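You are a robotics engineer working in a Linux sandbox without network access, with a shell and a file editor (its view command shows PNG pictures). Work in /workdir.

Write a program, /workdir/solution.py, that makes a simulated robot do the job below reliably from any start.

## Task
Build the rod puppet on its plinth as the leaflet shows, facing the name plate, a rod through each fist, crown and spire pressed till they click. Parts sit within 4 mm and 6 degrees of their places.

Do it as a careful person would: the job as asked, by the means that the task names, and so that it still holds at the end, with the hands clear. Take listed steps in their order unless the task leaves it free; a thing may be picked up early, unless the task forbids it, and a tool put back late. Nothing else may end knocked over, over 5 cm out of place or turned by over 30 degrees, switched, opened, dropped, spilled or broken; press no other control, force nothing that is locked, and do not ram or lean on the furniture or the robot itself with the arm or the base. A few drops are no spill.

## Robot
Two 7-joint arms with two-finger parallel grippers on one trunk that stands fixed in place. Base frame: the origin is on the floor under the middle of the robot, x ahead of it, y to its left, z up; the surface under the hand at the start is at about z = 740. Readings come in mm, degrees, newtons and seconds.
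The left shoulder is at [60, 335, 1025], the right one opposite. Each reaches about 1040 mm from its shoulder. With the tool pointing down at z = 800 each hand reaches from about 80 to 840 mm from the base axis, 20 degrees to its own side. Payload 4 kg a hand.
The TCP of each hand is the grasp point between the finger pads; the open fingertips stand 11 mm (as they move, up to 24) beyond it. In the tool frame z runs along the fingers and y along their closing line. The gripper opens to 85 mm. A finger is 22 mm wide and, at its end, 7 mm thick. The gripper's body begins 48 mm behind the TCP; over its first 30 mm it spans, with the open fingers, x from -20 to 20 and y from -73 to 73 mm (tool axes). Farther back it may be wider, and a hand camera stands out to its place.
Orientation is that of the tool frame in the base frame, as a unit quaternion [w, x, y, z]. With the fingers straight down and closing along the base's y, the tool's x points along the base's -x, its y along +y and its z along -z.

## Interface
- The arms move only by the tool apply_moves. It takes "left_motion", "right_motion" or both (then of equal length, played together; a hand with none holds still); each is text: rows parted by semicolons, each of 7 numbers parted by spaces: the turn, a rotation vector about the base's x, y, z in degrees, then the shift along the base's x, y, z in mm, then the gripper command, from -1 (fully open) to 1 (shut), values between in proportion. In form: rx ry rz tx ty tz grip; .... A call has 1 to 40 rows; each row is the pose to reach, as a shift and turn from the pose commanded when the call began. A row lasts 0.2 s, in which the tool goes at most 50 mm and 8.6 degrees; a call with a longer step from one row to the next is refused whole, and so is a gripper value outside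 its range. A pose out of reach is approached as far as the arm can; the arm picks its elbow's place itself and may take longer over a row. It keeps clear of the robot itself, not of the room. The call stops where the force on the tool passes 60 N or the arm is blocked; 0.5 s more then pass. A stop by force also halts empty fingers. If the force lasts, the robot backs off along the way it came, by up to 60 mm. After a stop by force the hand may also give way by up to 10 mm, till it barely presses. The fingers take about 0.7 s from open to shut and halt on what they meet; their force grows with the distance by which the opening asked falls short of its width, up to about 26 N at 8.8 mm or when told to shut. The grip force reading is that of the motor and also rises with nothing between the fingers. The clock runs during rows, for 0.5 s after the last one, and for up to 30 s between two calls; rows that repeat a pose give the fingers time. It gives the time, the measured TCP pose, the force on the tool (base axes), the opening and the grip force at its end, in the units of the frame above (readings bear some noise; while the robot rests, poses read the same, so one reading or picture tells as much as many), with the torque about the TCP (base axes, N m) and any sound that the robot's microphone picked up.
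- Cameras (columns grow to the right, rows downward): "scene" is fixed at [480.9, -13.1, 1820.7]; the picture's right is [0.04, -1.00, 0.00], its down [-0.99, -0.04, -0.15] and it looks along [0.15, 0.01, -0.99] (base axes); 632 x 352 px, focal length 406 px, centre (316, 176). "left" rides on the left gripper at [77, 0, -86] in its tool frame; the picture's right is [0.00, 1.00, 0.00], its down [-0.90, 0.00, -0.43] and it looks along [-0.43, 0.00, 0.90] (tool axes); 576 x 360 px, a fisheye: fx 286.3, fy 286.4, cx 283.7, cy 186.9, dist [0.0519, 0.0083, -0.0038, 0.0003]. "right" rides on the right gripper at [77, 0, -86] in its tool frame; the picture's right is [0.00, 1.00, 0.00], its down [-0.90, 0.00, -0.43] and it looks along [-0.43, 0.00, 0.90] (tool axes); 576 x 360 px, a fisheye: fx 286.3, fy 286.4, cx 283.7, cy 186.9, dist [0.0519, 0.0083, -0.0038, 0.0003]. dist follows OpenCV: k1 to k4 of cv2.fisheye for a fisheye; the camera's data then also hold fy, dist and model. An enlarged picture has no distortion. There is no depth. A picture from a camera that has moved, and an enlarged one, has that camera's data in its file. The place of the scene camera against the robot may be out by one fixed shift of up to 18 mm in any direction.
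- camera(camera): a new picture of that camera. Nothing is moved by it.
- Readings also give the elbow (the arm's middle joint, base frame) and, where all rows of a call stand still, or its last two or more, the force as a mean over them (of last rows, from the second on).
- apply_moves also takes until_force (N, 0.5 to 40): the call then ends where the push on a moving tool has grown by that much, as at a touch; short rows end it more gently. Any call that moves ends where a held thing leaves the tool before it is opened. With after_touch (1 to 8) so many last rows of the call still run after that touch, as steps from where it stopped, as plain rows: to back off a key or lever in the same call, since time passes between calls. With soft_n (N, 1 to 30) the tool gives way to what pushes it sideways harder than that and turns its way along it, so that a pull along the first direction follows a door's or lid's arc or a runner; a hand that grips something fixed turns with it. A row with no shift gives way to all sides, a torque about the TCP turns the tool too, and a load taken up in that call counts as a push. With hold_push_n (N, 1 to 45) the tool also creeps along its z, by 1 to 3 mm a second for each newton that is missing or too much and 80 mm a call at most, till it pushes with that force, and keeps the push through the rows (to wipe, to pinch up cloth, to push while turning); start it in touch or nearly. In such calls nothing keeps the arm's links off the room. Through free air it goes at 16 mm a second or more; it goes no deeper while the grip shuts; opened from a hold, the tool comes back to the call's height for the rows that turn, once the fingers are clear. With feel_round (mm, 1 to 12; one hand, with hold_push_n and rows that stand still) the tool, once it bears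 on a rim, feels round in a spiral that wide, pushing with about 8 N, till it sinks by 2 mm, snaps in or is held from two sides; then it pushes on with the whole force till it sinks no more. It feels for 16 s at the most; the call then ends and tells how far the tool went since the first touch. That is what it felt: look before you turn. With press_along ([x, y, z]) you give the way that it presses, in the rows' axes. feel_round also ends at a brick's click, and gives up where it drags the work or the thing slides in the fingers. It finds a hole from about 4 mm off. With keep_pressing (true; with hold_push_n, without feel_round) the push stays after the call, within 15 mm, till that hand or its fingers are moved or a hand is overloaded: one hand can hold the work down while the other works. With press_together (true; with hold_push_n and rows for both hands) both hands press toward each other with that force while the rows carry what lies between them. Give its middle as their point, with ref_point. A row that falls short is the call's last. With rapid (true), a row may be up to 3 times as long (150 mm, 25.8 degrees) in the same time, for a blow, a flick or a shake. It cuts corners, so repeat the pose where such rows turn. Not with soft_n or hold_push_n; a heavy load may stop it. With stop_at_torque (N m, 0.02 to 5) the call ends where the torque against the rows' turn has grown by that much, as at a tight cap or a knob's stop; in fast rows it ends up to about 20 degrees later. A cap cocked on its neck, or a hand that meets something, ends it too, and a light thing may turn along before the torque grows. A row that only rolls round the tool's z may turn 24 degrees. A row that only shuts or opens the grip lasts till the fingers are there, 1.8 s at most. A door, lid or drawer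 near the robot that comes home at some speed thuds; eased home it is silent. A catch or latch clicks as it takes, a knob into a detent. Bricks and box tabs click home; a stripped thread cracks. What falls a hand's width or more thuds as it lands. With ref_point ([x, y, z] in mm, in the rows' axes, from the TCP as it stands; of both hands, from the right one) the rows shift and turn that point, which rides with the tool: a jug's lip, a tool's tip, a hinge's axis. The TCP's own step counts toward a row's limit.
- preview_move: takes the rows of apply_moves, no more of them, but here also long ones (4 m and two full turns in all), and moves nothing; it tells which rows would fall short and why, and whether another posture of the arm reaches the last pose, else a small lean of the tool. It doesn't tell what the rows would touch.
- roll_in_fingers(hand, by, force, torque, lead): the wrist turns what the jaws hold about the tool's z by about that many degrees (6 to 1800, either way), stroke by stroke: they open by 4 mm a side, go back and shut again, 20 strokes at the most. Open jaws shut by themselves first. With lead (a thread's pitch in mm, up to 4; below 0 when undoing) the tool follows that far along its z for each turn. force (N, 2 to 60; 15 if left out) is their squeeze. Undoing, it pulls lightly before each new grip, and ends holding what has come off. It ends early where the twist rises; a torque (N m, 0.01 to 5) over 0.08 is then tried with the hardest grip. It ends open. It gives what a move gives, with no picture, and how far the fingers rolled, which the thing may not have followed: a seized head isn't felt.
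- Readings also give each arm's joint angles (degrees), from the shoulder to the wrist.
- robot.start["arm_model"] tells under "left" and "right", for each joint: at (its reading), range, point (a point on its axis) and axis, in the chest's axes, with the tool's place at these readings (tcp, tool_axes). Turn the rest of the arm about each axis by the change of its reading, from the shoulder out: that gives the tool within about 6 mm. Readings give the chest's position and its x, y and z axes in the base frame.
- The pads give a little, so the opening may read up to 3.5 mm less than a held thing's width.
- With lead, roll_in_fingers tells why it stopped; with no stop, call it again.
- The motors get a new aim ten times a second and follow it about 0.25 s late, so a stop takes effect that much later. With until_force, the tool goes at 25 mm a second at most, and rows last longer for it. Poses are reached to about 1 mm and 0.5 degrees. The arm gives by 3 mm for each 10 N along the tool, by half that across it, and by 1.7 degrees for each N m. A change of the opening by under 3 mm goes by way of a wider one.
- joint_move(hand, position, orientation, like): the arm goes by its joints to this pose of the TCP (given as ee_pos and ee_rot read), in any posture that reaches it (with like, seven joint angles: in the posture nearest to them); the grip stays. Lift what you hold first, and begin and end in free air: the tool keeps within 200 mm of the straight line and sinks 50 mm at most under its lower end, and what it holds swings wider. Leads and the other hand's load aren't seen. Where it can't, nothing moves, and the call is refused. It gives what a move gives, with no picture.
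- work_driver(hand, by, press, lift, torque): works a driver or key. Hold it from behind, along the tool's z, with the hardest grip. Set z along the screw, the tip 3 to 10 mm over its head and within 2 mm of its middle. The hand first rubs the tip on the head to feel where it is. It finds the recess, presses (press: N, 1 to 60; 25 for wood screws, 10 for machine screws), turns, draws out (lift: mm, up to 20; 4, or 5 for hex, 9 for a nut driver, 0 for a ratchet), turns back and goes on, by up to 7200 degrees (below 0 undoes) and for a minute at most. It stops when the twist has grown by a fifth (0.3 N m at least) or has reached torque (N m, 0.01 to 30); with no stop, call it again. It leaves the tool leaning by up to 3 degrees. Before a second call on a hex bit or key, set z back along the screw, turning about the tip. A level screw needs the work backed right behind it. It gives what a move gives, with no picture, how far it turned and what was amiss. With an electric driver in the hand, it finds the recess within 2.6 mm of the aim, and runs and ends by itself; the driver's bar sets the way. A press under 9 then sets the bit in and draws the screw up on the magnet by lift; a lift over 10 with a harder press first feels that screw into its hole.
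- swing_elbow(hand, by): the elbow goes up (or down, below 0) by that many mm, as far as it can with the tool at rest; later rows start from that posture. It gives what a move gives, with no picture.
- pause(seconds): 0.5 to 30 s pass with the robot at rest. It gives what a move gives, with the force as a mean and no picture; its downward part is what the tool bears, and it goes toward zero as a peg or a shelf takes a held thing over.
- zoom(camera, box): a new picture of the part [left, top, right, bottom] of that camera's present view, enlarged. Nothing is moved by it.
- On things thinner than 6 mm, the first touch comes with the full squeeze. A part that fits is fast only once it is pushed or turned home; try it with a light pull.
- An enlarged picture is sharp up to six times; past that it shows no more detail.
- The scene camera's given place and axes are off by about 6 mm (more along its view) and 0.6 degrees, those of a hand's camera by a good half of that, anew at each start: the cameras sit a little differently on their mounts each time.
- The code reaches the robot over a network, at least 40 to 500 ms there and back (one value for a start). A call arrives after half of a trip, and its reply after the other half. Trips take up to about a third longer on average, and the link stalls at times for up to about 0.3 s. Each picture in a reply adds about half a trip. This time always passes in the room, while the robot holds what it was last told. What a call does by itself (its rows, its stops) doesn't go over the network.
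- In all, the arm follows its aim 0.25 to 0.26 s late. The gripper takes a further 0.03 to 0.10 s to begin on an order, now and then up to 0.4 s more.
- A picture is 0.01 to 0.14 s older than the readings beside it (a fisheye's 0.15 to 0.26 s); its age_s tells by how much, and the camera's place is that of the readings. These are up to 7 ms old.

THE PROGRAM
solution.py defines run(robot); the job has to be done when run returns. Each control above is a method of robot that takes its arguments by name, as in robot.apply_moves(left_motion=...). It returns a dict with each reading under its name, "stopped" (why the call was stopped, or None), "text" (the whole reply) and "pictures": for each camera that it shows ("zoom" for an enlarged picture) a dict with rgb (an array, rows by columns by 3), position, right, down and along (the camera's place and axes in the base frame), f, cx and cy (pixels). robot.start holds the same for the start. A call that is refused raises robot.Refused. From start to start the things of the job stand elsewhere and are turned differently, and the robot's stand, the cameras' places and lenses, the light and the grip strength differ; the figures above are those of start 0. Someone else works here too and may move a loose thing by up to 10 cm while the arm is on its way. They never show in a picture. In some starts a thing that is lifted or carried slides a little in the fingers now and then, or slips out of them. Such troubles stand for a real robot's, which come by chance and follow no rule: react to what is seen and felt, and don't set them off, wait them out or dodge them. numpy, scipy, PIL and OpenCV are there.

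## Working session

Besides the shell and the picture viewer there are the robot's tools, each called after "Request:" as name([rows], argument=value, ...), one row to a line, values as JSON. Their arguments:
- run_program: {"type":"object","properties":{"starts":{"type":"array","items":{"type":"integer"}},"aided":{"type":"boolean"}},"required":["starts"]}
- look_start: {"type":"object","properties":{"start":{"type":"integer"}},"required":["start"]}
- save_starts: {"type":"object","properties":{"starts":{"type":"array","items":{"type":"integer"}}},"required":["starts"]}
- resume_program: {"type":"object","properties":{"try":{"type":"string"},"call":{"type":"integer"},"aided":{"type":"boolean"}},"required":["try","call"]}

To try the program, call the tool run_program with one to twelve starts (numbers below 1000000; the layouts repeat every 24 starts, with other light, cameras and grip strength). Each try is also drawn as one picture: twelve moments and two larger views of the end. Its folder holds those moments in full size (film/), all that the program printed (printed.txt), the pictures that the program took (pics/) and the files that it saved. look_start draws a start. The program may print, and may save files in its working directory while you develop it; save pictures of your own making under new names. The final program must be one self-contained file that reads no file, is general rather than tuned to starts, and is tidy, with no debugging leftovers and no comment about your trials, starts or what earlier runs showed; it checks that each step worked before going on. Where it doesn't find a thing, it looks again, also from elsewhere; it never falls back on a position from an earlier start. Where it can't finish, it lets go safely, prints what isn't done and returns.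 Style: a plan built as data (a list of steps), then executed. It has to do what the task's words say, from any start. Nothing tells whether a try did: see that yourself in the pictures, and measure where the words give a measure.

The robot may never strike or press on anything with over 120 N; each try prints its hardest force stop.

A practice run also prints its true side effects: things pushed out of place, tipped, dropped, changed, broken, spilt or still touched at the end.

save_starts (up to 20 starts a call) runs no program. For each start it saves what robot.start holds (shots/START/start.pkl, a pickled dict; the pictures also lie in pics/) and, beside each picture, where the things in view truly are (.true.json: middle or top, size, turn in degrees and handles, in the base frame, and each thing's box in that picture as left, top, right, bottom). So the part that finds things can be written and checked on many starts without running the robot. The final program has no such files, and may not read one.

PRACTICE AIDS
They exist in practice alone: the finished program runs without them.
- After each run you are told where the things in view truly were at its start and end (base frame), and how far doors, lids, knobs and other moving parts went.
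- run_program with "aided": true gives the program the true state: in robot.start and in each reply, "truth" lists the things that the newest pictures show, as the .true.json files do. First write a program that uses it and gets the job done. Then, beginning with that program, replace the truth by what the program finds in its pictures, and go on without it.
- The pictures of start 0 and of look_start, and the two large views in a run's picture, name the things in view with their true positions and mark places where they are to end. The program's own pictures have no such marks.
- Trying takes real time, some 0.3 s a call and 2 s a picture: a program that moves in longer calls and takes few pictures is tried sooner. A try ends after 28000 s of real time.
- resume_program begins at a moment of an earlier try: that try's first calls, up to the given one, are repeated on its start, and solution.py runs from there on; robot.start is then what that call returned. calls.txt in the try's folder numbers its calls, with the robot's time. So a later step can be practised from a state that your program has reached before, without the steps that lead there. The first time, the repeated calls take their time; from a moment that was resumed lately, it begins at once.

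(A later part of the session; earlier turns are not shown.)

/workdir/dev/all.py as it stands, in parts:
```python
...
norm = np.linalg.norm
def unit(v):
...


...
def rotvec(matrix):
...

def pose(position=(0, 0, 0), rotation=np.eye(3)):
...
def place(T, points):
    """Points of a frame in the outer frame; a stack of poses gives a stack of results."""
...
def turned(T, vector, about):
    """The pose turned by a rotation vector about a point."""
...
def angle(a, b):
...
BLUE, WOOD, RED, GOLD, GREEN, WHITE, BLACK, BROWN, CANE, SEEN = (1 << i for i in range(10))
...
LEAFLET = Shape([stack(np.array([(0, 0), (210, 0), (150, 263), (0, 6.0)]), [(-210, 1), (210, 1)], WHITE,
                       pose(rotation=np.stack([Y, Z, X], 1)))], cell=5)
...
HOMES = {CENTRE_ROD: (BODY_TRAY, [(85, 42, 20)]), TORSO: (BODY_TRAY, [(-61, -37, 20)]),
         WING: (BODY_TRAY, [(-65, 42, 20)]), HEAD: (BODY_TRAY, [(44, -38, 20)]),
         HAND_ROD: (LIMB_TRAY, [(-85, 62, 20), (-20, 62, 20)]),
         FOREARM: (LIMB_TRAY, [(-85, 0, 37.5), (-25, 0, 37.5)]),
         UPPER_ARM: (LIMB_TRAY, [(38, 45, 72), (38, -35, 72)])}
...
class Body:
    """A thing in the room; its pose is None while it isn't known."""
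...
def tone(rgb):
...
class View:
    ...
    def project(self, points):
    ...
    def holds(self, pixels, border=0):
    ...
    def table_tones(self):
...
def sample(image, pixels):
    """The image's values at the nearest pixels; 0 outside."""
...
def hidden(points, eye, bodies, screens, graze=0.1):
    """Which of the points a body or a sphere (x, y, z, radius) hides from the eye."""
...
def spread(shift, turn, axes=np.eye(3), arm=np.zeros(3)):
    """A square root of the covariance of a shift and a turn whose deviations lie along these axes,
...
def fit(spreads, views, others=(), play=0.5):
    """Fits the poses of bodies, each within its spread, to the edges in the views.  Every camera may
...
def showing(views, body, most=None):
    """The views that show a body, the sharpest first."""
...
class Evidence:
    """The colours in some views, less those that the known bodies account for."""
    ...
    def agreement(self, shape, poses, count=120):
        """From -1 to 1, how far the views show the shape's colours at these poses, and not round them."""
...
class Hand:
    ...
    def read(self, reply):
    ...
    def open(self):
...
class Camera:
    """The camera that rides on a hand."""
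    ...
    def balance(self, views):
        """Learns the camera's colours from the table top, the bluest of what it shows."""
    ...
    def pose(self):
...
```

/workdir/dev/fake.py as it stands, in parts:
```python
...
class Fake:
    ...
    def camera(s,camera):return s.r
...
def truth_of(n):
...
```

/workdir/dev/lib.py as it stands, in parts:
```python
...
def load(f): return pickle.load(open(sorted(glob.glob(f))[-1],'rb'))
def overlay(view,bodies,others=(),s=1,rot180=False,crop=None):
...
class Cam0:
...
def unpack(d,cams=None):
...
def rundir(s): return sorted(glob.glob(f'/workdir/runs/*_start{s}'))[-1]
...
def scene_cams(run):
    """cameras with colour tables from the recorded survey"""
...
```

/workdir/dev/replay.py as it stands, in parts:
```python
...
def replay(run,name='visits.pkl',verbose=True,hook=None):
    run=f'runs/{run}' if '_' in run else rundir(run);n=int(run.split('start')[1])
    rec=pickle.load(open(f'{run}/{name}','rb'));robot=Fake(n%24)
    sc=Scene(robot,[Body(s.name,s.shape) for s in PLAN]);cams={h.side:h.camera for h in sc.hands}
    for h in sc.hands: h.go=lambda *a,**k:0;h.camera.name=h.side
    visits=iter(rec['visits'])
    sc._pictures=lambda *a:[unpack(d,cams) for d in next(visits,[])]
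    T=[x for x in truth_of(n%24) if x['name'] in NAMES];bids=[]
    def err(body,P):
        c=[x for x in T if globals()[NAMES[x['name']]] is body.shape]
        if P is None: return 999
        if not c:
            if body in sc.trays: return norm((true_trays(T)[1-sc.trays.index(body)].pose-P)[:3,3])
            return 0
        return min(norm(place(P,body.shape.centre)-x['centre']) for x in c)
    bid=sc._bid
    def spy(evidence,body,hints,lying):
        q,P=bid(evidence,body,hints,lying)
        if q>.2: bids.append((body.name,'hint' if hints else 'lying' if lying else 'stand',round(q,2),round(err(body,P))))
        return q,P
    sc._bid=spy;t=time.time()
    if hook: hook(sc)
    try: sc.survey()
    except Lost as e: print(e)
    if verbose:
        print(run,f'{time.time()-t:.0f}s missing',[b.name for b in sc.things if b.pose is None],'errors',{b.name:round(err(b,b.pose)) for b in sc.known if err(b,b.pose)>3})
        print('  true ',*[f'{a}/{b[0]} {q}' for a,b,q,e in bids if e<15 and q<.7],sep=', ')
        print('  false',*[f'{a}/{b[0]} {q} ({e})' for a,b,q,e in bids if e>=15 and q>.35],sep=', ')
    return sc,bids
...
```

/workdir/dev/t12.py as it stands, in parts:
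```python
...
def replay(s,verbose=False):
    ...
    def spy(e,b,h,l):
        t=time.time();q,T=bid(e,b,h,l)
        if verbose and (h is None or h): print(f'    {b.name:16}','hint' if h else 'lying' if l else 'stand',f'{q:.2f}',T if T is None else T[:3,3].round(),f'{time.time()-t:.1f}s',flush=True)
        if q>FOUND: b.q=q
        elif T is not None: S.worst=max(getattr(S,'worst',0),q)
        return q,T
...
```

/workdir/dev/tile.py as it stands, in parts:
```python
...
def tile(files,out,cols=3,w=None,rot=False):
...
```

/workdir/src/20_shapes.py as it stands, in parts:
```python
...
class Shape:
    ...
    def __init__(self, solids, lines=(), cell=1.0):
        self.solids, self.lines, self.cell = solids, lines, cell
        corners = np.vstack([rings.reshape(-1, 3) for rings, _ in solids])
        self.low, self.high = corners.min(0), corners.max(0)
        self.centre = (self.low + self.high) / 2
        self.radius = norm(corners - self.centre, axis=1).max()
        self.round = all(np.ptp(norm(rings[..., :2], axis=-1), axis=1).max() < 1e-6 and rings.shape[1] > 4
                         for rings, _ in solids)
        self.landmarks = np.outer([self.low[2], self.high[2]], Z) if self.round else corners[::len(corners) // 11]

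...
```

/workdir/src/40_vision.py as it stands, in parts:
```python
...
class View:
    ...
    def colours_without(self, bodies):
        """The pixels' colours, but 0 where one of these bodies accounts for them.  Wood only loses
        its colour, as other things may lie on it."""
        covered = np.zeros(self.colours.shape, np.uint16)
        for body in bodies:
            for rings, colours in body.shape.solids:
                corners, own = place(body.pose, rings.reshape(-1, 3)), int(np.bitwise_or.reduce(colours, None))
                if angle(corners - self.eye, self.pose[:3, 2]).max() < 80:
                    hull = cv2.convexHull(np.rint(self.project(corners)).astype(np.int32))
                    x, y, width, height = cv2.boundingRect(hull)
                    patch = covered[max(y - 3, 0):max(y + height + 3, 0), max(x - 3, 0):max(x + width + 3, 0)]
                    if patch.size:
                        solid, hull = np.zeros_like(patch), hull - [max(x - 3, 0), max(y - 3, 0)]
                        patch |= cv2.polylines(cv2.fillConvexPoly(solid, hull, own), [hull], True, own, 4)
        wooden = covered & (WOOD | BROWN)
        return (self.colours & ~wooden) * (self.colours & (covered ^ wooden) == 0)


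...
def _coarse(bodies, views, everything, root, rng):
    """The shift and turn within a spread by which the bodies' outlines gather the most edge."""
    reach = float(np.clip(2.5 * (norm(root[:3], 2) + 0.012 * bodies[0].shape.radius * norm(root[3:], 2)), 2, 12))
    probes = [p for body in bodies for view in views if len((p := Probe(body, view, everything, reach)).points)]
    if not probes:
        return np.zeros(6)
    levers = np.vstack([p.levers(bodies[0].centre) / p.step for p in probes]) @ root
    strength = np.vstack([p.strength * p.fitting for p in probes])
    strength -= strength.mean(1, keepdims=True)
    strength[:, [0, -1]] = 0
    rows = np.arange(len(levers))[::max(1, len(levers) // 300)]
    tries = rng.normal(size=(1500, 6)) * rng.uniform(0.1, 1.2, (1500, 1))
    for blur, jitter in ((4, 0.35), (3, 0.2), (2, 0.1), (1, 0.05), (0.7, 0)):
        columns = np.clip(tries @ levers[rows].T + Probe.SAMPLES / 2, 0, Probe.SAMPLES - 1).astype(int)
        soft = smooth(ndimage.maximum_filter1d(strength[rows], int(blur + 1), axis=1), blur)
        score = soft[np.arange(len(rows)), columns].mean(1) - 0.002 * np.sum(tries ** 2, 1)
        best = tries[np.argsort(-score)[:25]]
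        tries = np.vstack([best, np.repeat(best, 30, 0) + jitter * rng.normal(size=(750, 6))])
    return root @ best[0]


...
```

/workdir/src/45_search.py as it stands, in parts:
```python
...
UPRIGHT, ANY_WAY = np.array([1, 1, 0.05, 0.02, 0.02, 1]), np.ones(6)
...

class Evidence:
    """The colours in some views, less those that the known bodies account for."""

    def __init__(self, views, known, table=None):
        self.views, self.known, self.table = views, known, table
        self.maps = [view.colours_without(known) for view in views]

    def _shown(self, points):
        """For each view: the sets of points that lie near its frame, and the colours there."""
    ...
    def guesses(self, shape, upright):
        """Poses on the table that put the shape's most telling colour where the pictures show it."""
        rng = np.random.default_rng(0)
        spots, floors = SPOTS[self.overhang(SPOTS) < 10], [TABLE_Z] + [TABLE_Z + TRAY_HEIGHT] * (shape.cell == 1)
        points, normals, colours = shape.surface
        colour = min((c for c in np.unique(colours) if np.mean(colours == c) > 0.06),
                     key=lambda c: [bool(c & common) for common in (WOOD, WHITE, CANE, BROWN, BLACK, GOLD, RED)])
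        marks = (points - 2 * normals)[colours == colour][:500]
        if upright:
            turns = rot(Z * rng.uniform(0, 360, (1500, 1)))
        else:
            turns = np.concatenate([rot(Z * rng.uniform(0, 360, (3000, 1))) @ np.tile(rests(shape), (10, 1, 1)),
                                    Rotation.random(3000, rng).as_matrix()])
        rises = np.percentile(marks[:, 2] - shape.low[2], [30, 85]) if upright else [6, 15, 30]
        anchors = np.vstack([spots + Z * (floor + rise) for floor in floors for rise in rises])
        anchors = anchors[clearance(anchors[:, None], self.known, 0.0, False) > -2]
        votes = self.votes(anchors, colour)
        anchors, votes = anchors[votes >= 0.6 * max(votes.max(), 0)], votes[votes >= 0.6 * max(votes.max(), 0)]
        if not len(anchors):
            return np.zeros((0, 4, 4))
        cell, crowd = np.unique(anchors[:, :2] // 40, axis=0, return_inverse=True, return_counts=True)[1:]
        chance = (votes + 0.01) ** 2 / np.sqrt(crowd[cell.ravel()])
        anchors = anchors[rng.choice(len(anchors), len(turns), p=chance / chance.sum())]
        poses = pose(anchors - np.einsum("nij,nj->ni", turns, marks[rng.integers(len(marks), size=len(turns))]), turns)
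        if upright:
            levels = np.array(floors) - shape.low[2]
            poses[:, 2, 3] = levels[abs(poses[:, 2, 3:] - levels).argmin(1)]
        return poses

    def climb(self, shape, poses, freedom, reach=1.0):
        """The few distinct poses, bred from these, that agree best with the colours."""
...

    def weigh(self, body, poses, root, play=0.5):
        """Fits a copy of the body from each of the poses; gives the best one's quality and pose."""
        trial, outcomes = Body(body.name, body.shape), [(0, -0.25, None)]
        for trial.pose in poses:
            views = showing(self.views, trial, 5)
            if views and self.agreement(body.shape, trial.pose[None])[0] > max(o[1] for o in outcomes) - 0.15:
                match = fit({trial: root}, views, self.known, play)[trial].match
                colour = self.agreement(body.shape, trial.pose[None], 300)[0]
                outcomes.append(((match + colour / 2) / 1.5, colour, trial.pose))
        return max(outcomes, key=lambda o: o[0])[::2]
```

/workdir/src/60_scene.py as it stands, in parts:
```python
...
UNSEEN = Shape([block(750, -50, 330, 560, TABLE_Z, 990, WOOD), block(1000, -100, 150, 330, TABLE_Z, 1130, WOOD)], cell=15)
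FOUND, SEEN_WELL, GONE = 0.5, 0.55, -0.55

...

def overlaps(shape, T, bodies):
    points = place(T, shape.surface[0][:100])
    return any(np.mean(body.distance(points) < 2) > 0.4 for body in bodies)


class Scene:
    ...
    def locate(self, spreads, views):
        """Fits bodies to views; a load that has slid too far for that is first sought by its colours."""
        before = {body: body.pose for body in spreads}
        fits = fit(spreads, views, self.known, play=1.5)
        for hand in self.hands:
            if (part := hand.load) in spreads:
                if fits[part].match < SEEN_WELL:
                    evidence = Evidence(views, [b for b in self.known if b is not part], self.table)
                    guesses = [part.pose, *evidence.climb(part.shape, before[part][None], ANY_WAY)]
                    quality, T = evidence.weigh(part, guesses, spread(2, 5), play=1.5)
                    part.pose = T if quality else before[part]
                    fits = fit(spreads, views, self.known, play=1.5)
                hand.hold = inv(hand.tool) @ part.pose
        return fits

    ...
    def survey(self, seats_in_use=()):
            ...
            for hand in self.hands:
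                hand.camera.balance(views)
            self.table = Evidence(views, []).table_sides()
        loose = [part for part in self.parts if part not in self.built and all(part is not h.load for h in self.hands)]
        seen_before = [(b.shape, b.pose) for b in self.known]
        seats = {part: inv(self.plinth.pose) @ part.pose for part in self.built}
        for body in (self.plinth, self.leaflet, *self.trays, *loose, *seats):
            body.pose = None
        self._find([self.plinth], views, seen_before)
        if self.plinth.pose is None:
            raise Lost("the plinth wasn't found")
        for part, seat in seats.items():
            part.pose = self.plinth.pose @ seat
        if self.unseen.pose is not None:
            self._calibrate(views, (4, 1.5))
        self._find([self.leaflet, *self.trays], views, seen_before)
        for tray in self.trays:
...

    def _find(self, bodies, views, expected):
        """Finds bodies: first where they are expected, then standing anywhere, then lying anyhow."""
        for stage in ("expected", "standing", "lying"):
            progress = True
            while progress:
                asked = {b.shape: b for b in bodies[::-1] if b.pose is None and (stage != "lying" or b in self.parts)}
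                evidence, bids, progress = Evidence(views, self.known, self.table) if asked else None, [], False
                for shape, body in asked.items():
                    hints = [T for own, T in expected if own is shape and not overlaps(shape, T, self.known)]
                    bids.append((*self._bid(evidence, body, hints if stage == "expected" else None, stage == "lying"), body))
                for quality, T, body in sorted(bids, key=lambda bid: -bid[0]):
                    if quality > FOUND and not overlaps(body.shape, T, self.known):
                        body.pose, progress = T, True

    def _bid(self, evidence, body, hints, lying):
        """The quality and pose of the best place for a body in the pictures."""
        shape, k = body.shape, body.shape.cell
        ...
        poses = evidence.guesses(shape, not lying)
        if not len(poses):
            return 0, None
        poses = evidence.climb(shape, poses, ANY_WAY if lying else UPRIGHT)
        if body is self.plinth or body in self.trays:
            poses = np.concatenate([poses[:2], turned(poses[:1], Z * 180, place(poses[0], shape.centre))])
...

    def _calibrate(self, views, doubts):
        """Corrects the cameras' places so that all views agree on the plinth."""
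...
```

```bash
cd /workdir; cat > dev/t17.py <<'E'
from replay import *
keep={}
def hook(sc):
    f=sc._find
    def g(bodies,views,expected):
        keep['views']=list(views);keep['corr']={v:v.pose for v in views};return f(bodies,views,expected)
    sc._find=g
sc,_=replay(*sys.argv[1].split(':'),hook=hook,verbose=False)
V=keep['views'];print(len(V),'views',[ (h.camera.correction[:3,3].round(1),rotvec(h.camera.correction[:3,:3]).round(2)) for h in sc.hands])
for b in sc.known:
    row=[]
    for early in (1,0):
        for v in V: v.pose=keep['corr'][v] if early else v.given@v.camera.correction
        others=[o for o in sc.known if o is not b];ev=Evidence(V,others,sc.table)
        for play in (.5,1.5):
            t=Body(b.name,b.shape,b.pose);vs=showing(V,t,5);k=b.shape.cell
            m=fit({t:spread([2*k,2*k,1],[.3,.3,2])},vs,others,play)[t].match
            row.append(f'{m:.2f}/{ev.agreement(b.shape,t.pose[None],300)[0]:.2f}')
    print(f'{b.name:16}',*row,b.pose[:3,3].round(),[round(norm(b.centre-v.eye)/v.lens['f'],2) for v in vs])
E
(python3 dev/t17.py 016_start3:visits2.pkl > /tmp/a.txt 2>&1 &); python3 dev/t17.py 016_start9; sleep 8; cat /tmp/a.txt
```

```text
24 views [(array([0. , 1.1, 0.9]), array([-0.27, -0.09,  0.23])), (array([ 3.3, -1. ,  3.8]), array([ 0.62, -0.12, -0.65]))]
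plinth           0.89/0.79 0.88/0.80 0.89/0.79 0.89/0.79 [724. -65. 772.] [np.float64(0.75), np.float64(0.76), np.float64(0.94), np.float64(0.96), np.float64(1.02)]
leaflet          0.90/0.71 0.90/0.69 0.90/0.70 0.89/0.68 [908. -59. 745.] [np.float64(1.77), np.float64(1.79), np.float64(2.49), np.float64(2.11), np.float64(2.13)]
limb tray        0.87/0.60 0.87/0.60 0.87/0.60 0.87/0.58 [ 740. -374.  742.] [np.float64(0.78), np.float64(0.81), np.float64(0.84), np.float64(0.83), np.float64(1.17)]
body tray        0.90/0.66 0.90/0.67 0.92/0.69 0.91/0.69 [797. 209. 743.] [np.float64(0.7), np.float64(0.78), np.float64(0.79), np.float64(0.84), np.float64(1.31)]
centre rod       0.95/0.09 0.95/0.08 0.95/0.08 0.95/0.08 [819. 116. 762.] [np.float64(0.61), np.float64(0.63), np.float64(0.66), np.float64(1.43), np.float64(1.27)]
skirt            0.96/0.91 0.97/0.91 0.97/0.91 0.97/0.91 [608. 113. 742.] [np.float64(0.7), np.float64(0.73), np.float64(0.88), np.float64(0.95), np.float64(1.04)]
belt             0.73/0.66 0.76/0.66 0.75/0.68 0.76/0.68 [514. -41. 742.] [np.float64(0.77), np.float64(0.78), np.float64(0.79), np.float64(0.83), np.float64(0.88)]
torso            0.84/0.55 0.84/0.56 0.84/0.56 0.84/0.58 [774. 276. 762.] [np.float64(0.64), np.float64(0.76), np.float64(0.81), np.float64(0.87), np.float64(1.24)]
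wing             0.79/0.20 0.79/0.21 0.78/0.23 0.79/0.22 [853. 263. 763.] [np.float64(0.69), np.float64(0.77), np.float64(0.84), np.float64(0.89), np.float64(1.37)]
collar           0.93/0.54 0.94/0.54 0.94/0.53 0.94/0.52 [578. 297. 742.] [np.float64(0.87), np.float64(0.91), np.float64(1.0), np.float64(1.41), np.float64(1.49)]
left upper arm   0.91/0.53 0.91/0.52 0.91/0.54 0.91/0.53 [ 769. -426.  814.] [np.float64(0.76), np.float64(0.79), np.float64(0.83), np.float64(0.88), np.float64(1.21)]
right upper arm  0.93/0.47 0.93/0.47 0.93/0.52 0.93/0.50 [ 694. -397.  813.] [np.float64(0.73), np.float64(0.74), np.float64(0.74), np.float64(0.83), np.float64(1.06)]
left forearm     0.91/0.58 0.92/0.57 0.91/0.58 0.92/0.57 [ 748. -351.  779.] [np.float64(0.78), np.float64(0.78), np.float64(0.79), np.float64(0.85), np.float64(1.12)]
right forearm    0.89/0.60 0.89/0.59 0.89/0.60 0.89/0.61 [ 770. -295.  779.] [np.float64(0.76), np.float64(0.8), np.float64(0.8), np.float64(0.91), np.float64(1.12)]
left hand rod    0.96/0.00 0.96/-0.01 0.96/0.02 0.96/0.02 [ 805. -378.  762.] [np.float64(0.67), np.float64(0.77), np.float64(0.79), np.float64(0.77), np.float64(1.17)]
right hand rod   0.92/-0.01 0.92/-0.01 0.92/-0.03 0.92/-0.03 [ 829. -318.  762.] [np.float64(0.7), np.float64(0.79), np.float64(0.87), np.float64(1.21), np.float64(1.19)]
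head             0.86/0.51 0.86/0.51 0.88/0.54 0.86/0.53 [749. 174. 762.] [np.float64(0.65), np.float64(0.7), np.float64(0.73), np.float64(0.76), np.float64(0.82)]
crown            0.66/0.42 0.76/0.42 0.74/0.43 0.76/0.44 [ 484. -125.  741.] [np.float64(0.76), np.float64(0.77), np.float64(0.77), np.float64(0.78), np.float64(0.82)]
spire            0.81/0.89 0.81/0.89 0.81/0.94 0.81/0.93 [ 548. -341.  741.] [np.float64(0.7), np.float64(0.75), np.float64(0.8), np.float64(0.81), np.float64(0.83)]
24 views [(array([-2.1,  1.4, -8.6]), array([-0.  ,  0.09, -0.05])), (array([-3. ,  2.5, -5.1]), array([ 0.11, -0.55, -0.02]))]
plinth           0.82/0.74 0.82/0.74 0.82/0.74 0.82/0.74 [707. -36. 773.] [np.float64(0.9), np.float64(0.92), np.float64(0.93), np.float64(1.07), np.float64(1.07)]
limb tray        0.81/0.46 0.80/0.46 0.81/0.46 0.80/0.46 [ 694. -358.  742.] [np.float64(0.73), np.float64(0.86), np.float64(0.93), np.float64(0.85), np.float64(1.13)]
body tray        0.86/0.48 0.86/0.47 0.86/0.48 0.86/0.47 [812. 211. 742.] [np.float64(0.66), np.float64(0.81), np.float64(0.89), np.float64(0.89), np.float64(1.29)]
centre rod       0.91/-0.07 0.91/-0.07 0.91/-0.07 0.91/-0.07 [829. 119. 761.] [np.float64(0.67), np.float64(0.75), np.float64(0.65), np.float64(1.22), np.float64(1.57)]
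skirt            0.97/0.81 0.97/0.80 0.97/0.81 0.97/0.80 [568. 132. 742.] [np.float64(0.75), np.float64(0.9), np.float64(0.96), np.float64(1.0), np.float64(1.05)]
belt             0.77/0.60 0.79/0.59 0.77/0.60 0.79/0.59 [591. 283. 741.] [np.float64(0.87), np.float64(0.93), np.float64(1.0), np.float64(0.82), np.float64(1.33)]
torso            0.83/0.65 0.84/0.65 0.83/0.65 0.84/0.65 [792. 280. 762.] [np.float64(0.6), np.float64(0.78), np.float64(0.88), np.float64(1.26), np.float64(1.5)]
wing             0.78/0.22 0.78/0.21 0.78/0.22 0.78/0.21 [870. 263. 762.] [np.float64(0.63), np.float64(0.79), np.float64(0.94), np.float64(1.37), np.float64(1.58)]
collar           0.62/-0.86 0.62/-0.87 0.62/-0.86 0.62/-0.87 [478.  -9. 759.] [np.float64(0.75), np.float64(0.82), np.float64(0.86), np.float64(0.93), np.float64(0.94)]
left upper arm   0.64/0.38 0.65/0.36 0.64/0.38 0.65/0.36 [ 669. -408.  807.] [np.float64(0.74), np.float64(0.76), np.float64(0.89), np.float64(0.91), np.float64(1.0)]
right upper arm  0.74/0.59 0.74/0.59 0.74/0.59 0.74/0.59 [ 727. -485.  763.] [np.float64(0.84), np.float64(0.87), np.float64(0.98), np.float64(1.0), np.float64(1.16)]
left forearm     0.93/0.48 0.92/0.48 0.93/0.48 0.92/0.48 [ 693. -333.  780.] [np.float64(0.69), np.float64(0.82), np.float64(0.84), np.float64(0.92), np.float64(0.8)]
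right forearm    0.90/0.51 0.90/0.49 0.90/0.51 0.90/0.49 [ 694. -273.  780.] [np.float64(0.67), np.float64(0.78), np.float64(0.81), np.float64(0.9), np.float64(0.93)]
left hand rod    0.93/-0.09 0.93/-0.09 0.93/-0.09 0.93/-0.09 [ 756. -339.  762.] [np.float64(0.8), np.float64(0.67), np.float64(0.82), np.float64(1.12), np.float64(1.18)]
right hand rod   0.95/-0.26 0.96/-0.27 0.95/-0.26 0.96/-0.27 [ 757. -274.  763.] [np.float64(0.72), np.float64(0.64), np.float64(0.81), np.float64(0.88), np.float64(1.07)]
head             0.81/0.37 0.81/0.38 0.81/0.37 0.81/0.38 [762. 179. 762.] [np.float64(0.65), np.float64(0.76), np.float64(0.79), np.float64(1.17), np.float64(0.81)]
crown            0.72/-0.49 0.73/-0.48 0.72/-0.49 0.73/-0.48 [478.  -8. 741.] [np.float64(0.76), np.float64(0.82), np.float64(0.86), np.float64(0.94), np.float64(0.95)]
spire            0.83/0.87 0.82/0.86 0.83/0.87 0.82/0.86 [ 543. -458.  741.] [np.float64(0.74), np.float64(0.77), np.float64(0.94), np.float64(0.97), np.float64(1.0)]
```

```bash
cd /workdir; python3 - <<'E'
p='src/60_scene.py';s=open(p).read()
a=s.index("    def _find(");b=s.index("    def _calibrate(")
s=s[:a]+'''    def _find(self, bodies, views, expected, play=0.5):
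        """Finds bodies, the large ones first: where they are expected, else standing anywhere, else lying anyhow."""
        for searching in (False, True):
            for body in sorted(bodies, key=lambda b: -b.shape.bulk):
                hints = [T for shape, T in expected if shape is body.shape and not overlaps(shape, T, self.known)]
                if body.pose is not None or not (searching or hints):
                    continue
                evidence = Evidence(views, self.known, self.table)
                best = evidence.weigh(body, hints, standing(body.shape), play)
                if searching:
                    best = max(best, self._seek_standing(evidence, body, play))
                    if body in self.parts and not best.sure:
                        best = max(best, self._seek_lying(evidence, body, hints))
                if best.sure or searching and best.quality > FOUND:
                    body.pose = best.pose

    def _seek_standing(self, evidence, body, play):
        shape = body.shape
        poses = evidence.climb(shape, evidence.guesses(shape, True), UPRIGHT)
        if body is self.plinth or body in self.trays:
            poses = [*poses[:2], *(turned(T, Z * 180, place(T, shape.centre)) for T in poses[:1])]
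        best = evidence.weigh(body, poses, standing(shape), play)
        if body in self.trays and best.quality:
            T = max((best.pose, turned(best.pose, Z * 180, best.pose[:3, 3])), key=lambda T: sum(
                evidence.agreement(part, T @ pose(places)).sum() for part, (tray, places) in HOMES.items() if tray is shape))
            best = evidence.weigh(body, [T], standing(shape))
        return best

    @staticmethod
    def _seek_lying(evidence, body, hints):
        poses = [T for seeds in (evidence.guesses(body.shape, False), np.reshape(hints, (-1, 4, 4)))
                 for T in evidence.climb(body.shape, seeds, ANY_WAY)]
        best = evidence.weigh(body, poses, spread(2, 5))
        return max(best, evidence.weigh(body, [best.pose], spread(2, 5))) if best.quality else best

'''+s[b:]
s=s.replace("self._find([self.plinth], views, seen_before)","self._find([self.plinth], views, seen_before, 4 if self.unseen.pose is not None else 0.5)")
s=s.replace('''def overlaps(''','''def standing(shape):
    """How far a thing that stands upright may be from a first guess."""
    return spread([2 * shape.cell, 2 * shape.cell, 1], [0.3, 0.3, 2])


def overlaps(''')
s=s.replace("""                    quality, T = evidence.weigh(part, guesses, spread(2, 5), play=1.5)
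                    part.pose = T if quality else before[part]""","""                    best = evidence.weigh(part, guesses, spread(2, 5), play=1.5)
                    part.pose = best.pose if best.quality else before[part]""")
s=s.replace("FOUND, SEEN_WELL, GONE = 0.5, 0.55, -0.55","FOUND, SEEN_WELL, GONE = 0.45, 0.55, -0.55")
open(p,'w').write(s)
p='src/45_search.py';s=open(p).read()
a=s.index("    def weigh(")
s=s[:a]+'''    def weigh(self, body, poses, root, play=0.5):
        """Fits a copy of the body from each of the poses, and gives the best outcome."""
        trial, finds = Body(body.name, body.shape), [Find()]
        for trial.pose in poses:
            views = showing(self.views, trial, 5)
            if views and self.agreement(body.shape, trial.pose[None])[0] > max(f.colour for f in finds) - 0.15:
                match = fit({trial: root}, views, self.known, play)[trial].match
                colour = self.agreement(body.shape, trial.pose[None], 300)[0]
                finds.append(Find((match + colour / 2) / 1.5, match, colour, trial.pose))
        return max(finds)
'''
s=s.replace('''class Evidence:''','''@dataclass(order=True)
class Find:
    """A pose for a body, with how well its edges and its colours match the pictures there."""
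    quality: float = 0.0
    match: float = 0.0
    colour: float = -0.3
    pose: np.ndarray = field(default=None, compare=False)

    @property
    def sure(self):
        return self.match > 0.72 and self.quality > 0.53


class Evidence:''')
s=s.replace('''        rng = np.random.default_rng(0)
        scale = reach''','''        if not len(poses):
            return poses
        rng = np.random.default_rng(0)
        scale = reach''')
open(p,'w').write(s)
p='src/20_shapes.py';s=open(p).read()
s=s.replace('''        self.round = all(''','''        self.bulk = ConvexHull(corners).area
        self.round = all(''')
open(p,'w').write(s)
p='dev/replay.py';s=open(p).read()
a=s.index("    bid=sc._bid");b=s.index("    if hook")
s=s[:a]+'''    weigh=Evidence.weigh
    def spy(ev,body,poses,root,play=.5):
        f=weigh(ev,body,poses,root,play)
        if f.quality>.2: bids.append((body.name,'lying' if root[3,3]>4 else 'stand',f'{f.quality:.2f}({f.match:.2f},{f.colour:.2f})',round(err(body,f.pose)),f))
        return f
    Evidence.weigh=spy;t=time.time()
'''+s[b:]
s=s.replace("    if verbose:","    Evidence.weigh=weigh\n    if verbose:").replace("for a,b,q,e in bids if e<15 and q<.7","for a,b,q,e,f in bids if e<15 and not f.sure").replace("for a,b,q,e in bids if e>=15 and q>.35","for a,b,q,e,f in bids if e>=15 and f.quality>.35")
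open(p,'w').write(s)
E
(python3 dev/replay.py 016_start3:visits2.pkl 015_start5 > /tmp/a.txt 2>&1 &); python3 dev/replay.py 016_start3 016_start9 014_start19; sleep 5; cat /tmp/a.txt
```

```text
runs/016_start3 69s missing [] errors {'wing': 6}
  true , limb tray/s 0.44(0.40,0.51), wing/s 0.50(0.75,-0.01), left hand rod/s 0.52(0.85,-0.15), right hand rod/s 0.52(0.85,-0.15), wing/s 0.50(0.75,-0.01), wing/s 0.39(0.57,0.03), wing/l 0.51(0.77,-0.00), wing/l 0.51(0.77,-0.01), left hand rod/s 0.52(0.85,-0.15), left hand rod/s 0.52(0.86,-0.15), right hand rod/s 0.49(0.83,-0.21), right hand rod/s 0.50(0.83,-0.16), left upper arm/s 0.45(0.55,0.24), left upper arm/l 0.62(0.69,0.47), left upper arm/l 0.62(0.69,0.46), right upper arm/s 0.49(0.61,0.24), right upper arm/l 0.48(0.58,0.28), right upper arm/l 0.54(0.67,0.26)
  false
runs/016_start9 46s missing [] errors {'body tray': 3, 'belt': 5, 'wing': 3}
  true , leaflet/s 0.57(0.54,0.64), crown/s 0.57(0.66,0.38), crown/l 0.56(0.67,0.35), crown/l 0.56(0.68,0.31), belt/s 0.68(0.72,0.59)
  false
runs/014_start19 51s missing [] errors {}
  true 
  false
runs/016_start3 50s missing ['leaflet'] errors {'plinth': 3, 'body tray': 3, 'left upper arm': 4, 'right upper arm': 3, 'left forearm': 3, 'right forearm': 3, 'left hand rod': 3, 'right hand rod': 3}
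  true , leaflet/s 0.30(0.20,0.50), limb tray/s 0.51(0.50,0.52), left upper arm/s 0.52(0.62,0.33), right upper arm/s 0.53(0.62,0.34), crown/s 0.58(0.71,0.32)
  false
runs/015_start5 43s missing ['right upper arm'] errors {}
  true , leaflet/s 0.60(0.61,0.58), limb tray/s 0.47(0.45,0.52), body tray/s 0.57(0.72,0.29)
  false, right upper arm/l 0.40(0.41,0.37) (550), right upper arm/l 0.39(0.43,0.32) (550)
```

```bash
cd /workdir; cat > dev/t18.py <<'E'
from replay import *
keep={}
def hook(sc):
    f=sc._find
    def g(bodies,views,*a):
        keep['views']=list(views);return f(bodies,views,*a)
    sc._find=g
sc,bids=replay(*sys.argv[1].split(':'),hook=hook,verbose=False)
pickle.dump(dict(poses={b.name:b.pose for b in sc.things},corr=[h.camera.correction for h in sc.hands],table=sc.table),open(f'/tmp/{sys.argv[1]}.pkl','wb'))
name=sys.argv[2];f=max(b[4] for b in bids if b[0]==name);t=Body(name,SHAPES[name],f.pose);print(f)
ims=[]
for v in showing(keep['views'],t,4):
    im=overlay(v,[t],[b for b in sc.known if b.name!=name],s=3);q=(v.project(place(t.pose,t.shape.cloud))+.5)*3;m=(q.min(0)+q.max(0))/2;h=min(max(q.max(0)-q.min(0))*.8,900)
    im=cv2.resize(cv2.getRectSubPix(im,(int(2*h),int(2*h)),tuple(m.tolist())),(330,330),interpolation=cv2.INTER_AREA);ims.append(im[::-1,::-1] if v.pose[2,1]>0 else im)
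cv2.imwrite(sys.argv[3],np.hstack(ims)[...,::-1])
E
(python3 dev/t18.py 016_start3:visits2.pkl leaflet /tmp/a.png > /tmp/a.txt 2>&1 &); python3 dev/t18.py 015_start5 "right upper arm" /tmp/b.png; sleep 12; cat /tmp/a.txt; python3 dev/tile.py dev/t.png 1 0 /tmp/a.png /tmp/b.png
```

```text
Find(quality=np.float64(0.39503447133417496), match=np.float64(0.4096187231360591), colour=np.float64(0.3658659677304068), pose=array([[  0.67,   0.75,  -0.01, 916.37],
       [  0.16,  -0.16,  -0.97,  53.27],
       [ -0.73,   0.65,  -0.22, 776.75],
       [  0.  ,   0.  ,   0.  ,   1.  ]]))
Find(quality=np.float64(0.29908352434478164), match=np.float64(0.20003362640702294), colour=np.float64(0.49718332022029904), pose=array([[ -0.45,   0.89,  -0.  , 872.37],
       [ -0.89,  -0.45,   0.01, -38.61],
       [  0.01,   0.  ,   1.  , 740.  ],
       [  0.  ,   0.  ,   0.  ,   1.  ]]))
```

View /workdir/dev/t.png

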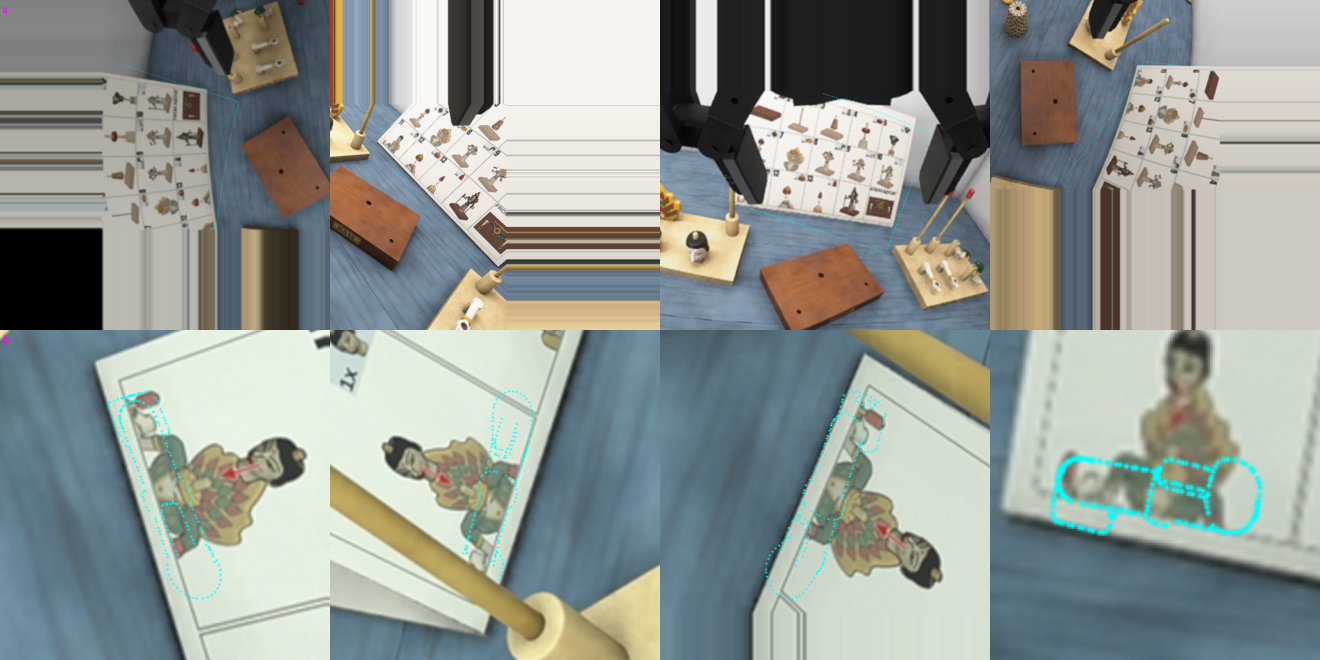

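```bash
cd /workdir; cat > dev/t19.py <<'E'
from replay import *
for n in range(24):
    print(n,[(x['centre'],x['yaw'],x['tilt']) for x in truth_of(n) if x['name']=='upper arm'],[(x['centre'][:2],x['yaw']) for x in truth_of(n) if x['name']=='gilt back wing'])
cams,V=scene_cams(rundir(5));d=pickle.load(open('/tmp/015_start5.pkl','rb'));print(d['poses']['left upper arm'][:3,3],d['poses']['limb tray'][:3,3])
ims=[]
for v in V:
    p=v.project(d['poses']['limb tray'][:3,3])
    if v.holds(p,60) and v.lens['f']/norm(v.eye-d['poses']['limb tray'][:3,3])>1: ims.append(np.ascontiguousarray(v.rgb[::-1,::-1]))
tile(ims[-3:],'dev/t.png',3,450)
E
python3 dev/t19.py | sed 's/\.0//g; s/, /,/g'
```

```text
0 [([680,-445,795],-79,3),([614,-481,768],160,90)] [([894,210],-102)]
1 [([589,-469,760],144,126),([597,-425,768],-139,90)] [([886,264],-121)]
2 [([691,-384,795],-97,3),([612,-373,795],-97,3)] [([884,298],-98)]
3 [([730,-460,766],45,83),([649,-424,792],-126,8)] [([870,265],-106)]
4 [([733,-413,795],-101,3),([618,-390,768],81,81)] [([847,256],-96)]
5 [([691,-486,748],-129,90),([616,-377,795],-117,3)] [([819,297],-70)]
6 [([695,-427,795],-98,3),([632,-417,768],139,90)] [([828,309],-74)]
7 [([715,-450,795],-109,3),([607,-472,766],158,75)] [([800,308],-106)]
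8 [([649,-444,795],-122,3),([581,-401,795],-122,3)] [([831,286],-97)]
9 [([760,-448,795],-111,3),([685,-419,795],-111,3)] [([853,262],-103)]
10 [([713,-470,768],-15,90),([632,-421,795],-99,3)] [([806,295],-103)]
11 [([728,-460,795],-73,3),([652,-484,795],-73,3)] [([837,245],-103)]
12 [([697,-424,795],-75,3),([558,-451,760],106,125)] [([823,206],-99)]
13 [([712,-380,795],-96,3),([574,-339,760],89,122)] [([866,261],-124)]
14 [([690,-459,768],-169,90),([603,-507,768],173,90)] [([852,201],-115)]
15 [([682,-478,768],-21,90),([589,-487,767],23,86)] [([844,171],-100)]
16 [([666,-513,768],-51,90),([591,-490,795],-106,3)] [([842,195],-105)]
17 [([725,-407,768],-31,90),([730,-469,768],148,90)] [([777,311],-74)]
18 [([710,-400,795],-114,3),([619,-383,768],125,90)] [([805,298],-113)]
19 [([685,-370,768],-78,90),([594,-335,768],-132,90)] [([847,312],-91)]
20 [([729,-416,795],-91,3),([565,-433,748],-36,90)] [([844,309],-73)]
21 [([641,-454,767],-5,87),([617,-398,795],-119,3)] [([803,291],-69)]
22 [([708,-487,760],-134,48),([585,-436,795],-125,3)] [([846,178],-120)]
23 [([684,-402,795],-99,3),([605,-389,795],-99,3)] [([811,261],-77)]
[ 626.8  -357.58  812.85] [ 674.77 -340.45  741.15]
```

View /workdir/dev/t.png

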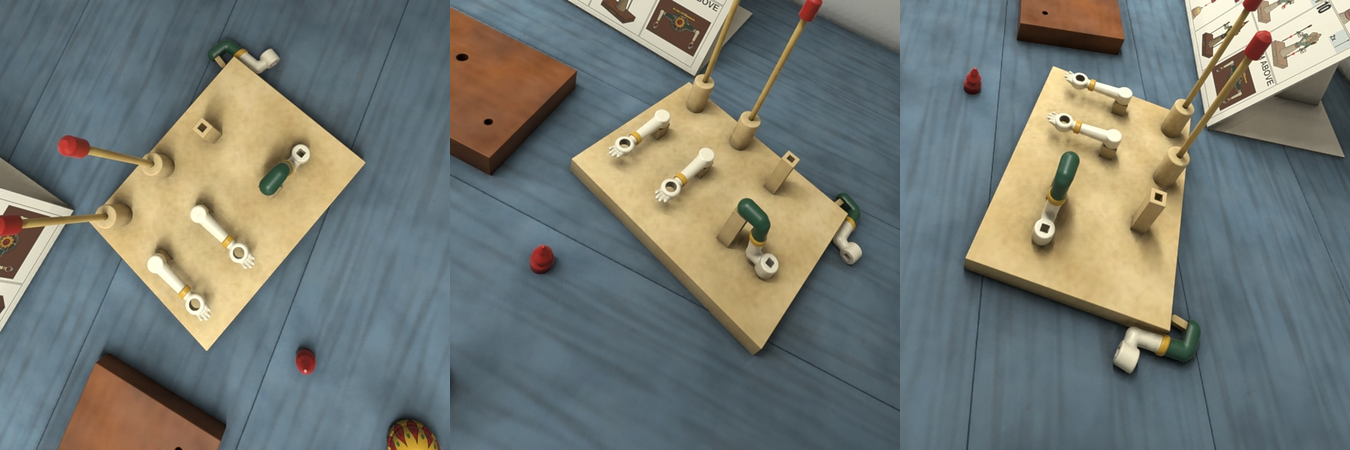

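```bash
cd /workdir; python3 - <<'E'
p='src/40_vision.py';s=open(p).read()
s=s.replace('''        """The pixels' colours, but 0 where one of these bodies accounts for them.  Wood only loses
        its colour, as other things may lie on it."""''','''        """The pixels' colours, but 0 where one of these bodies accounts for them.  Wood only loses
        its colour, as other things may lie on it; the printed leaflet may show any colour."""''')
s=s.replace('''                corners, own = place(body.pose, rings.reshape(-1, 3)), int(np.bitwise_or.reduce(colours, None))
                if angle(corners - self.eye, self.pose[:3, 2]).max() < 80:
''','''                corners = place(body.pose, rings.reshape(-1, 3))
                own = SEEN if body.shape is LEAFLET else int(np.bitwise_or.reduce(colours, None))
                if body.shape is LEAFLET:
                    corners = place(body.pose, LEAFLET.cloud)
                corners = corners[angle(corners - self.eye, self.pose[:3, 2]) < 70]
                if len(corners) > 2:
''')
s=s.replace('''    reach = float(np.clip(2.5 * (norm(root[:3], 2) + 0.012 * bodies[0].shape.radius * norm(root[3:], 2)), 2, 12))''',
'''    shape = bodies[0].shape
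    reach = float(np.clip(2.5 * (norm(root[:3], 2) + 0.012 * shape.radius * norm(root[3:], 2)), 2, 6 + 6 * shape.cell))''')
open(p,'w').write(s)
p='src/45_search.py';s=open(p).read()
s+='''
    def polish(self, body, find, root, play=0.5):
        """Fits again, widely and then narrowly, for as long as that helps."""
        while find.quality and not find.sure:
            wide = self.weigh(body, [find.pose], 3 * root, play)
            again = max(wide, self.weigh(body, [wide.pose or find.pose], root, play))
            if again.quality < find.quality + 0.02:
                return max(find, again)
            find = again
        return find
'''.replace("[wide.pose or find.pose]","[wide.pose if wide.quality else find.pose]")
open(p,'w').write(s)
p='src/60_scene.py';s=open(p).read()
s=s.replace("""        best = evidence.weigh(body, poses, standing(shape), play)
""","""        best = evidence.weigh(body, poses, standing(shape), play)
        if body not in self.parts:
            best = evidence.polish(body, best, standing(shape), play)
""")
s=s.replace("""        best = evidence.weigh(body, poses, spread(2, 5))
        return max(best, evidence.weigh(body, [best.pose], spread(2, 5))) if best.quality else best
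""","""        return evidence.polish(body, evidence.weigh(body, poses, spread(2, 5)), spread(1.5, 4))
""")
s=s.replace("""                best = evidence.weigh(body, hints, standing(body.shape), play)
""","""                best = evidence.weigh(body, hints, standing(body.shape), play)
""")
open(p,'w').write(s)
p='dev/replay.py';s=open(p).read()
s=s.replace("'lying' if root[3,3]>4","'lying' if root[3,3]>3")
open(p,'w').write(s)
E
(python3 dev/replay.py 016_start3:visits2.pkl 015_start5 > /tmp/a.txt 2>&1 &); python3 dev/replay.py 016_start3 016_start9; sleep 8; cat /tmp/a.txt
```

```text
runs/016_start3 82s missing [] errors {'wing': 5, 'left upper arm': 5}
  true , limb tray/s 0.48(0.51,0.43), limb tray/s 0.50(0.53,0.43), limb tray/s 0.50(0.53,0.43), wing/s 0.49(0.75,-0.01), centre rod/s 0.48(0.94,-0.45), left hand rod/s 0.52(0.85,-0.15), right hand rod/s 0.52(0.85,-0.15), wing/s 0.50(0.75,-0.02), wing/s 0.36(0.56,-0.04), wing/l 0.49(0.74,-0.02), wing/l 0.50(0.75,-0.02), wing/l 0.50(0.76,-0.03), centre rod/s 0.48(0.94,-0.45), centre rod/s 0.50(0.94,-0.37), centre rod/l 0.46(0.91,-0.44), centre rod/l 0.47(0.92,-0.43), left hand rod/s 0.52(0.85,-0.15), left hand rod/s 0.52(0.86,-0.15), left hand rod/l 0.52(0.85,-0.14), left hand rod/l 0.53(0.85,-0.13), left hand rod/l 0.53(0.86,-0.13), right hand rod/s 0.45(0.83,-0.32), right hand rod/s 0.46(0.83,-0.28), left upper arm/s 0.45(0.60,0.16), left upper arm/l 0.63(0.71,0.46), left upper arm/l 0.62(0.70,0.47), left upper arm/l 0.62(0.69,0.48), right upper arm/s 0.46(0.56,0.26), right upper arm/l 0.51(0.62,0.28)
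  false, centre rod/l 0.48(0.92,-0.39) (15)
runs/016_start9 45s missing [] errors {'body tray': 3, 'belt': 3, 'wing': 3}
  true , crown/s 0.58(0.67,0.40), crown/l 0.58(0.67,0.40), crown/l 0.57(0.67,0.37), crown/l 0.57(0.67,0.37), belt/s 0.70(0.70,0.70)
  false
runs/016_start3 62s missing [] errors {'body tray': 3, 'left upper arm': 4, 'right upper arm': 3, 'left forearm': 3, 'right forearm': 3, 'left hand rod': 3}
  true , leaflet/s 0.25(0.21,0.35), right hand rod/s 0.52(0.95,-0.36), right hand rod/s 0.52(0.95,-0.36), left upper arm/s 0.53(0.62,0.33), right upper arm/s 0.53(0.62,0.34), right upper arm/l 0.50(0.55,0.40), crown/s 0.59(0.72,0.32), crown/l 0.59(0.72,0.34)
  false
runs/015_start5 40s missing [] errors {}
  true 
  false
```

```bash
cd /workdir; cat > dev/t20.py <<'E'
from replay import *
N='BLUE WOOD RED GOLD GREEN WHITE BLACK BROWN CANE'.split()
for run in ('016_start9','016_start3','015_start5'):
    f='visits2.pkl' if run=='016_start3' else 'visits.pkl'
    rec=pickle.load(open(f'runs/{run}/{f}','rb'));cams={n:Cam0(n) for n in('left','right')};V=[unpack(d,cams) for vs in rec['visits'] for d in vs]
    for c in cams.values(): Camera.balance(c,V)
    d=pickle.load(open(f'/tmp/{run}'+(':visits2.pkl' if run=='016_start3' else '')+'.pkl','rb')) if run!='016_start9' else dict(poses=rec['after'],corr=[h['correction'] for h in pickle.load(open(f'runs/{run}/state_01.pkl','rb'))['hands']])
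    for c,k in zip(cams.values(),d['corr']): c.correction=k
    for v in V: v.pose=v.given@v.camera.correction
    B={k:Body(k,SHAPES[k],T) for k,T in d['poses'].items() if T is not None}
    for name in ('centre rod','left hand rod','wing','crown','skirt'):
        b=B[name];P,n,c=(x[:600] for x in b.shape.surface);main=np.bincount(c).argmax();L=[];Tn=[]
        for v in showing(V,b,8):
            W=place(b.pose,P);k=(np.sum((n@b.pose[:3,:3].T)*unit(v.eye-W),1)>.6)&(c==main);k[k]=~hidden(place(b.pose,P+1.5*n)[k],v.eye,list(B.values()),v.screens)
            if k.sum()<3: continue
            l=sample(v.colours,v.project(W[k]));L.append(l[l>0]);px=np.rint(v.project(W[k])[l>0]).astype(int)
            tt=v.table_tones();w=tt[:,0]+tt[:,1];Tn.append(tone(v.rgb[px[:,1],px[:,0]])-np.median(tt[w<np.percentile(w,20)+.07],0))
        L=np.concatenate(L);print(run[4:],name,f'own {np.mean(L&main>0):.2f}',{N[i]:round(float(np.mean(L>>i&1)),2) for i in range(9) if np.mean(L>>i&1)>.08},np.percentile(np.vstack(Tn),[15,50,85],0).T.round(2).tolist() if 'rod' in name else '')
E
python3 dev/t20.py
```

```text
start9 centre rod own 0.81 {'WOOD': 0.25, 'GOLD': 0.4, 'CANE': 0.81} [[0.29, 0.32, 0.33], [0.46, 0.57, 0.61], [-0.04, 0.23, 0.41]]
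start9 left hand rod own 0.53 {'WOOD': 0.5, 'GOLD': 0.27, 'WHITE': 0.23, 'CANE': 0.53} [[0.26, 0.3, 0.33], [0.4, 0.48, 0.61], [0.03, 0.27, 0.43]]
start9 wing own 0.78 {'RED': 0.1, 'GOLD': 0.61, 'GREEN': 0.09, 'BROWN': 0.13, 'CANE': 0.14} 
start9 crown own 0.76 {'RED': 0.14, 'GOLD': 0.61, 'BROWN': 0.19, 'CANE': 0.14} 
start9 skirt own 1.00 {'WOOD': 0.61, 'WHITE': 0.85} 
start3 centre rod own 0.69 {'WOOD': 0.45, 'GOLD': 0.1, 'WHITE': 0.15, 'CANE': 0.69} [[0.26, 0.31, 0.33], [0.39, 0.56, 0.61], [-0.19, 0.02, 0.18]]
start3 left hand rod own 0.55 {'WOOD': 0.58, 'GOLD': 0.09, 'WHITE': 0.27, 'CANE': 0.55} [[0.26, 0.31, 0.34], [0.4, 0.52, 0.61], [-0.28, 0.0, 0.16]]
start3 wing own 0.64 {'GOLD': 0.48, 'GREEN': 0.1, 'BROWN': 0.21, 'CANE': 0.23} 
start3 crown own 0.73 {'RED': 0.12, 'GOLD': 0.6, 'BROWN': 0.17} 
start3 skirt own 1.00 {'WOOD': 0.17, 'WHITE': 0.9} 
start5 centre rod own 0.80 {'WOOD': 0.37, 'GOLD': 0.23, 'WHITE': 0.1, 'CANE': 0.8} [[0.3, 0.33, 0.35], [0.46, 0.58, 0.63], [-0.18, 0.0, 0.17]]
start5 left hand rod own 0.80 {'WOOD': 0.45, 'GOLD': 0.08, 'CANE': 0.8} [[0.31, 0.34, 0.36], [0.48, 0.59, 0.64], [-0.27, -0.01, 0.21]]
start5 wing own 0.69 {'GOLD': 0.55, 'BROWN': 0.18, 'CANE': 0.2} 
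start5 crown own 0.74 {'RED': 0.13, 'GOLD': 0.61, 'BROWN': 0.16, 'CANE': 0.09} 
start5 skirt own 0.99 {'WOOD': 0.38, 'WHITE': 0.85, 'CANE': 0.08} 
```

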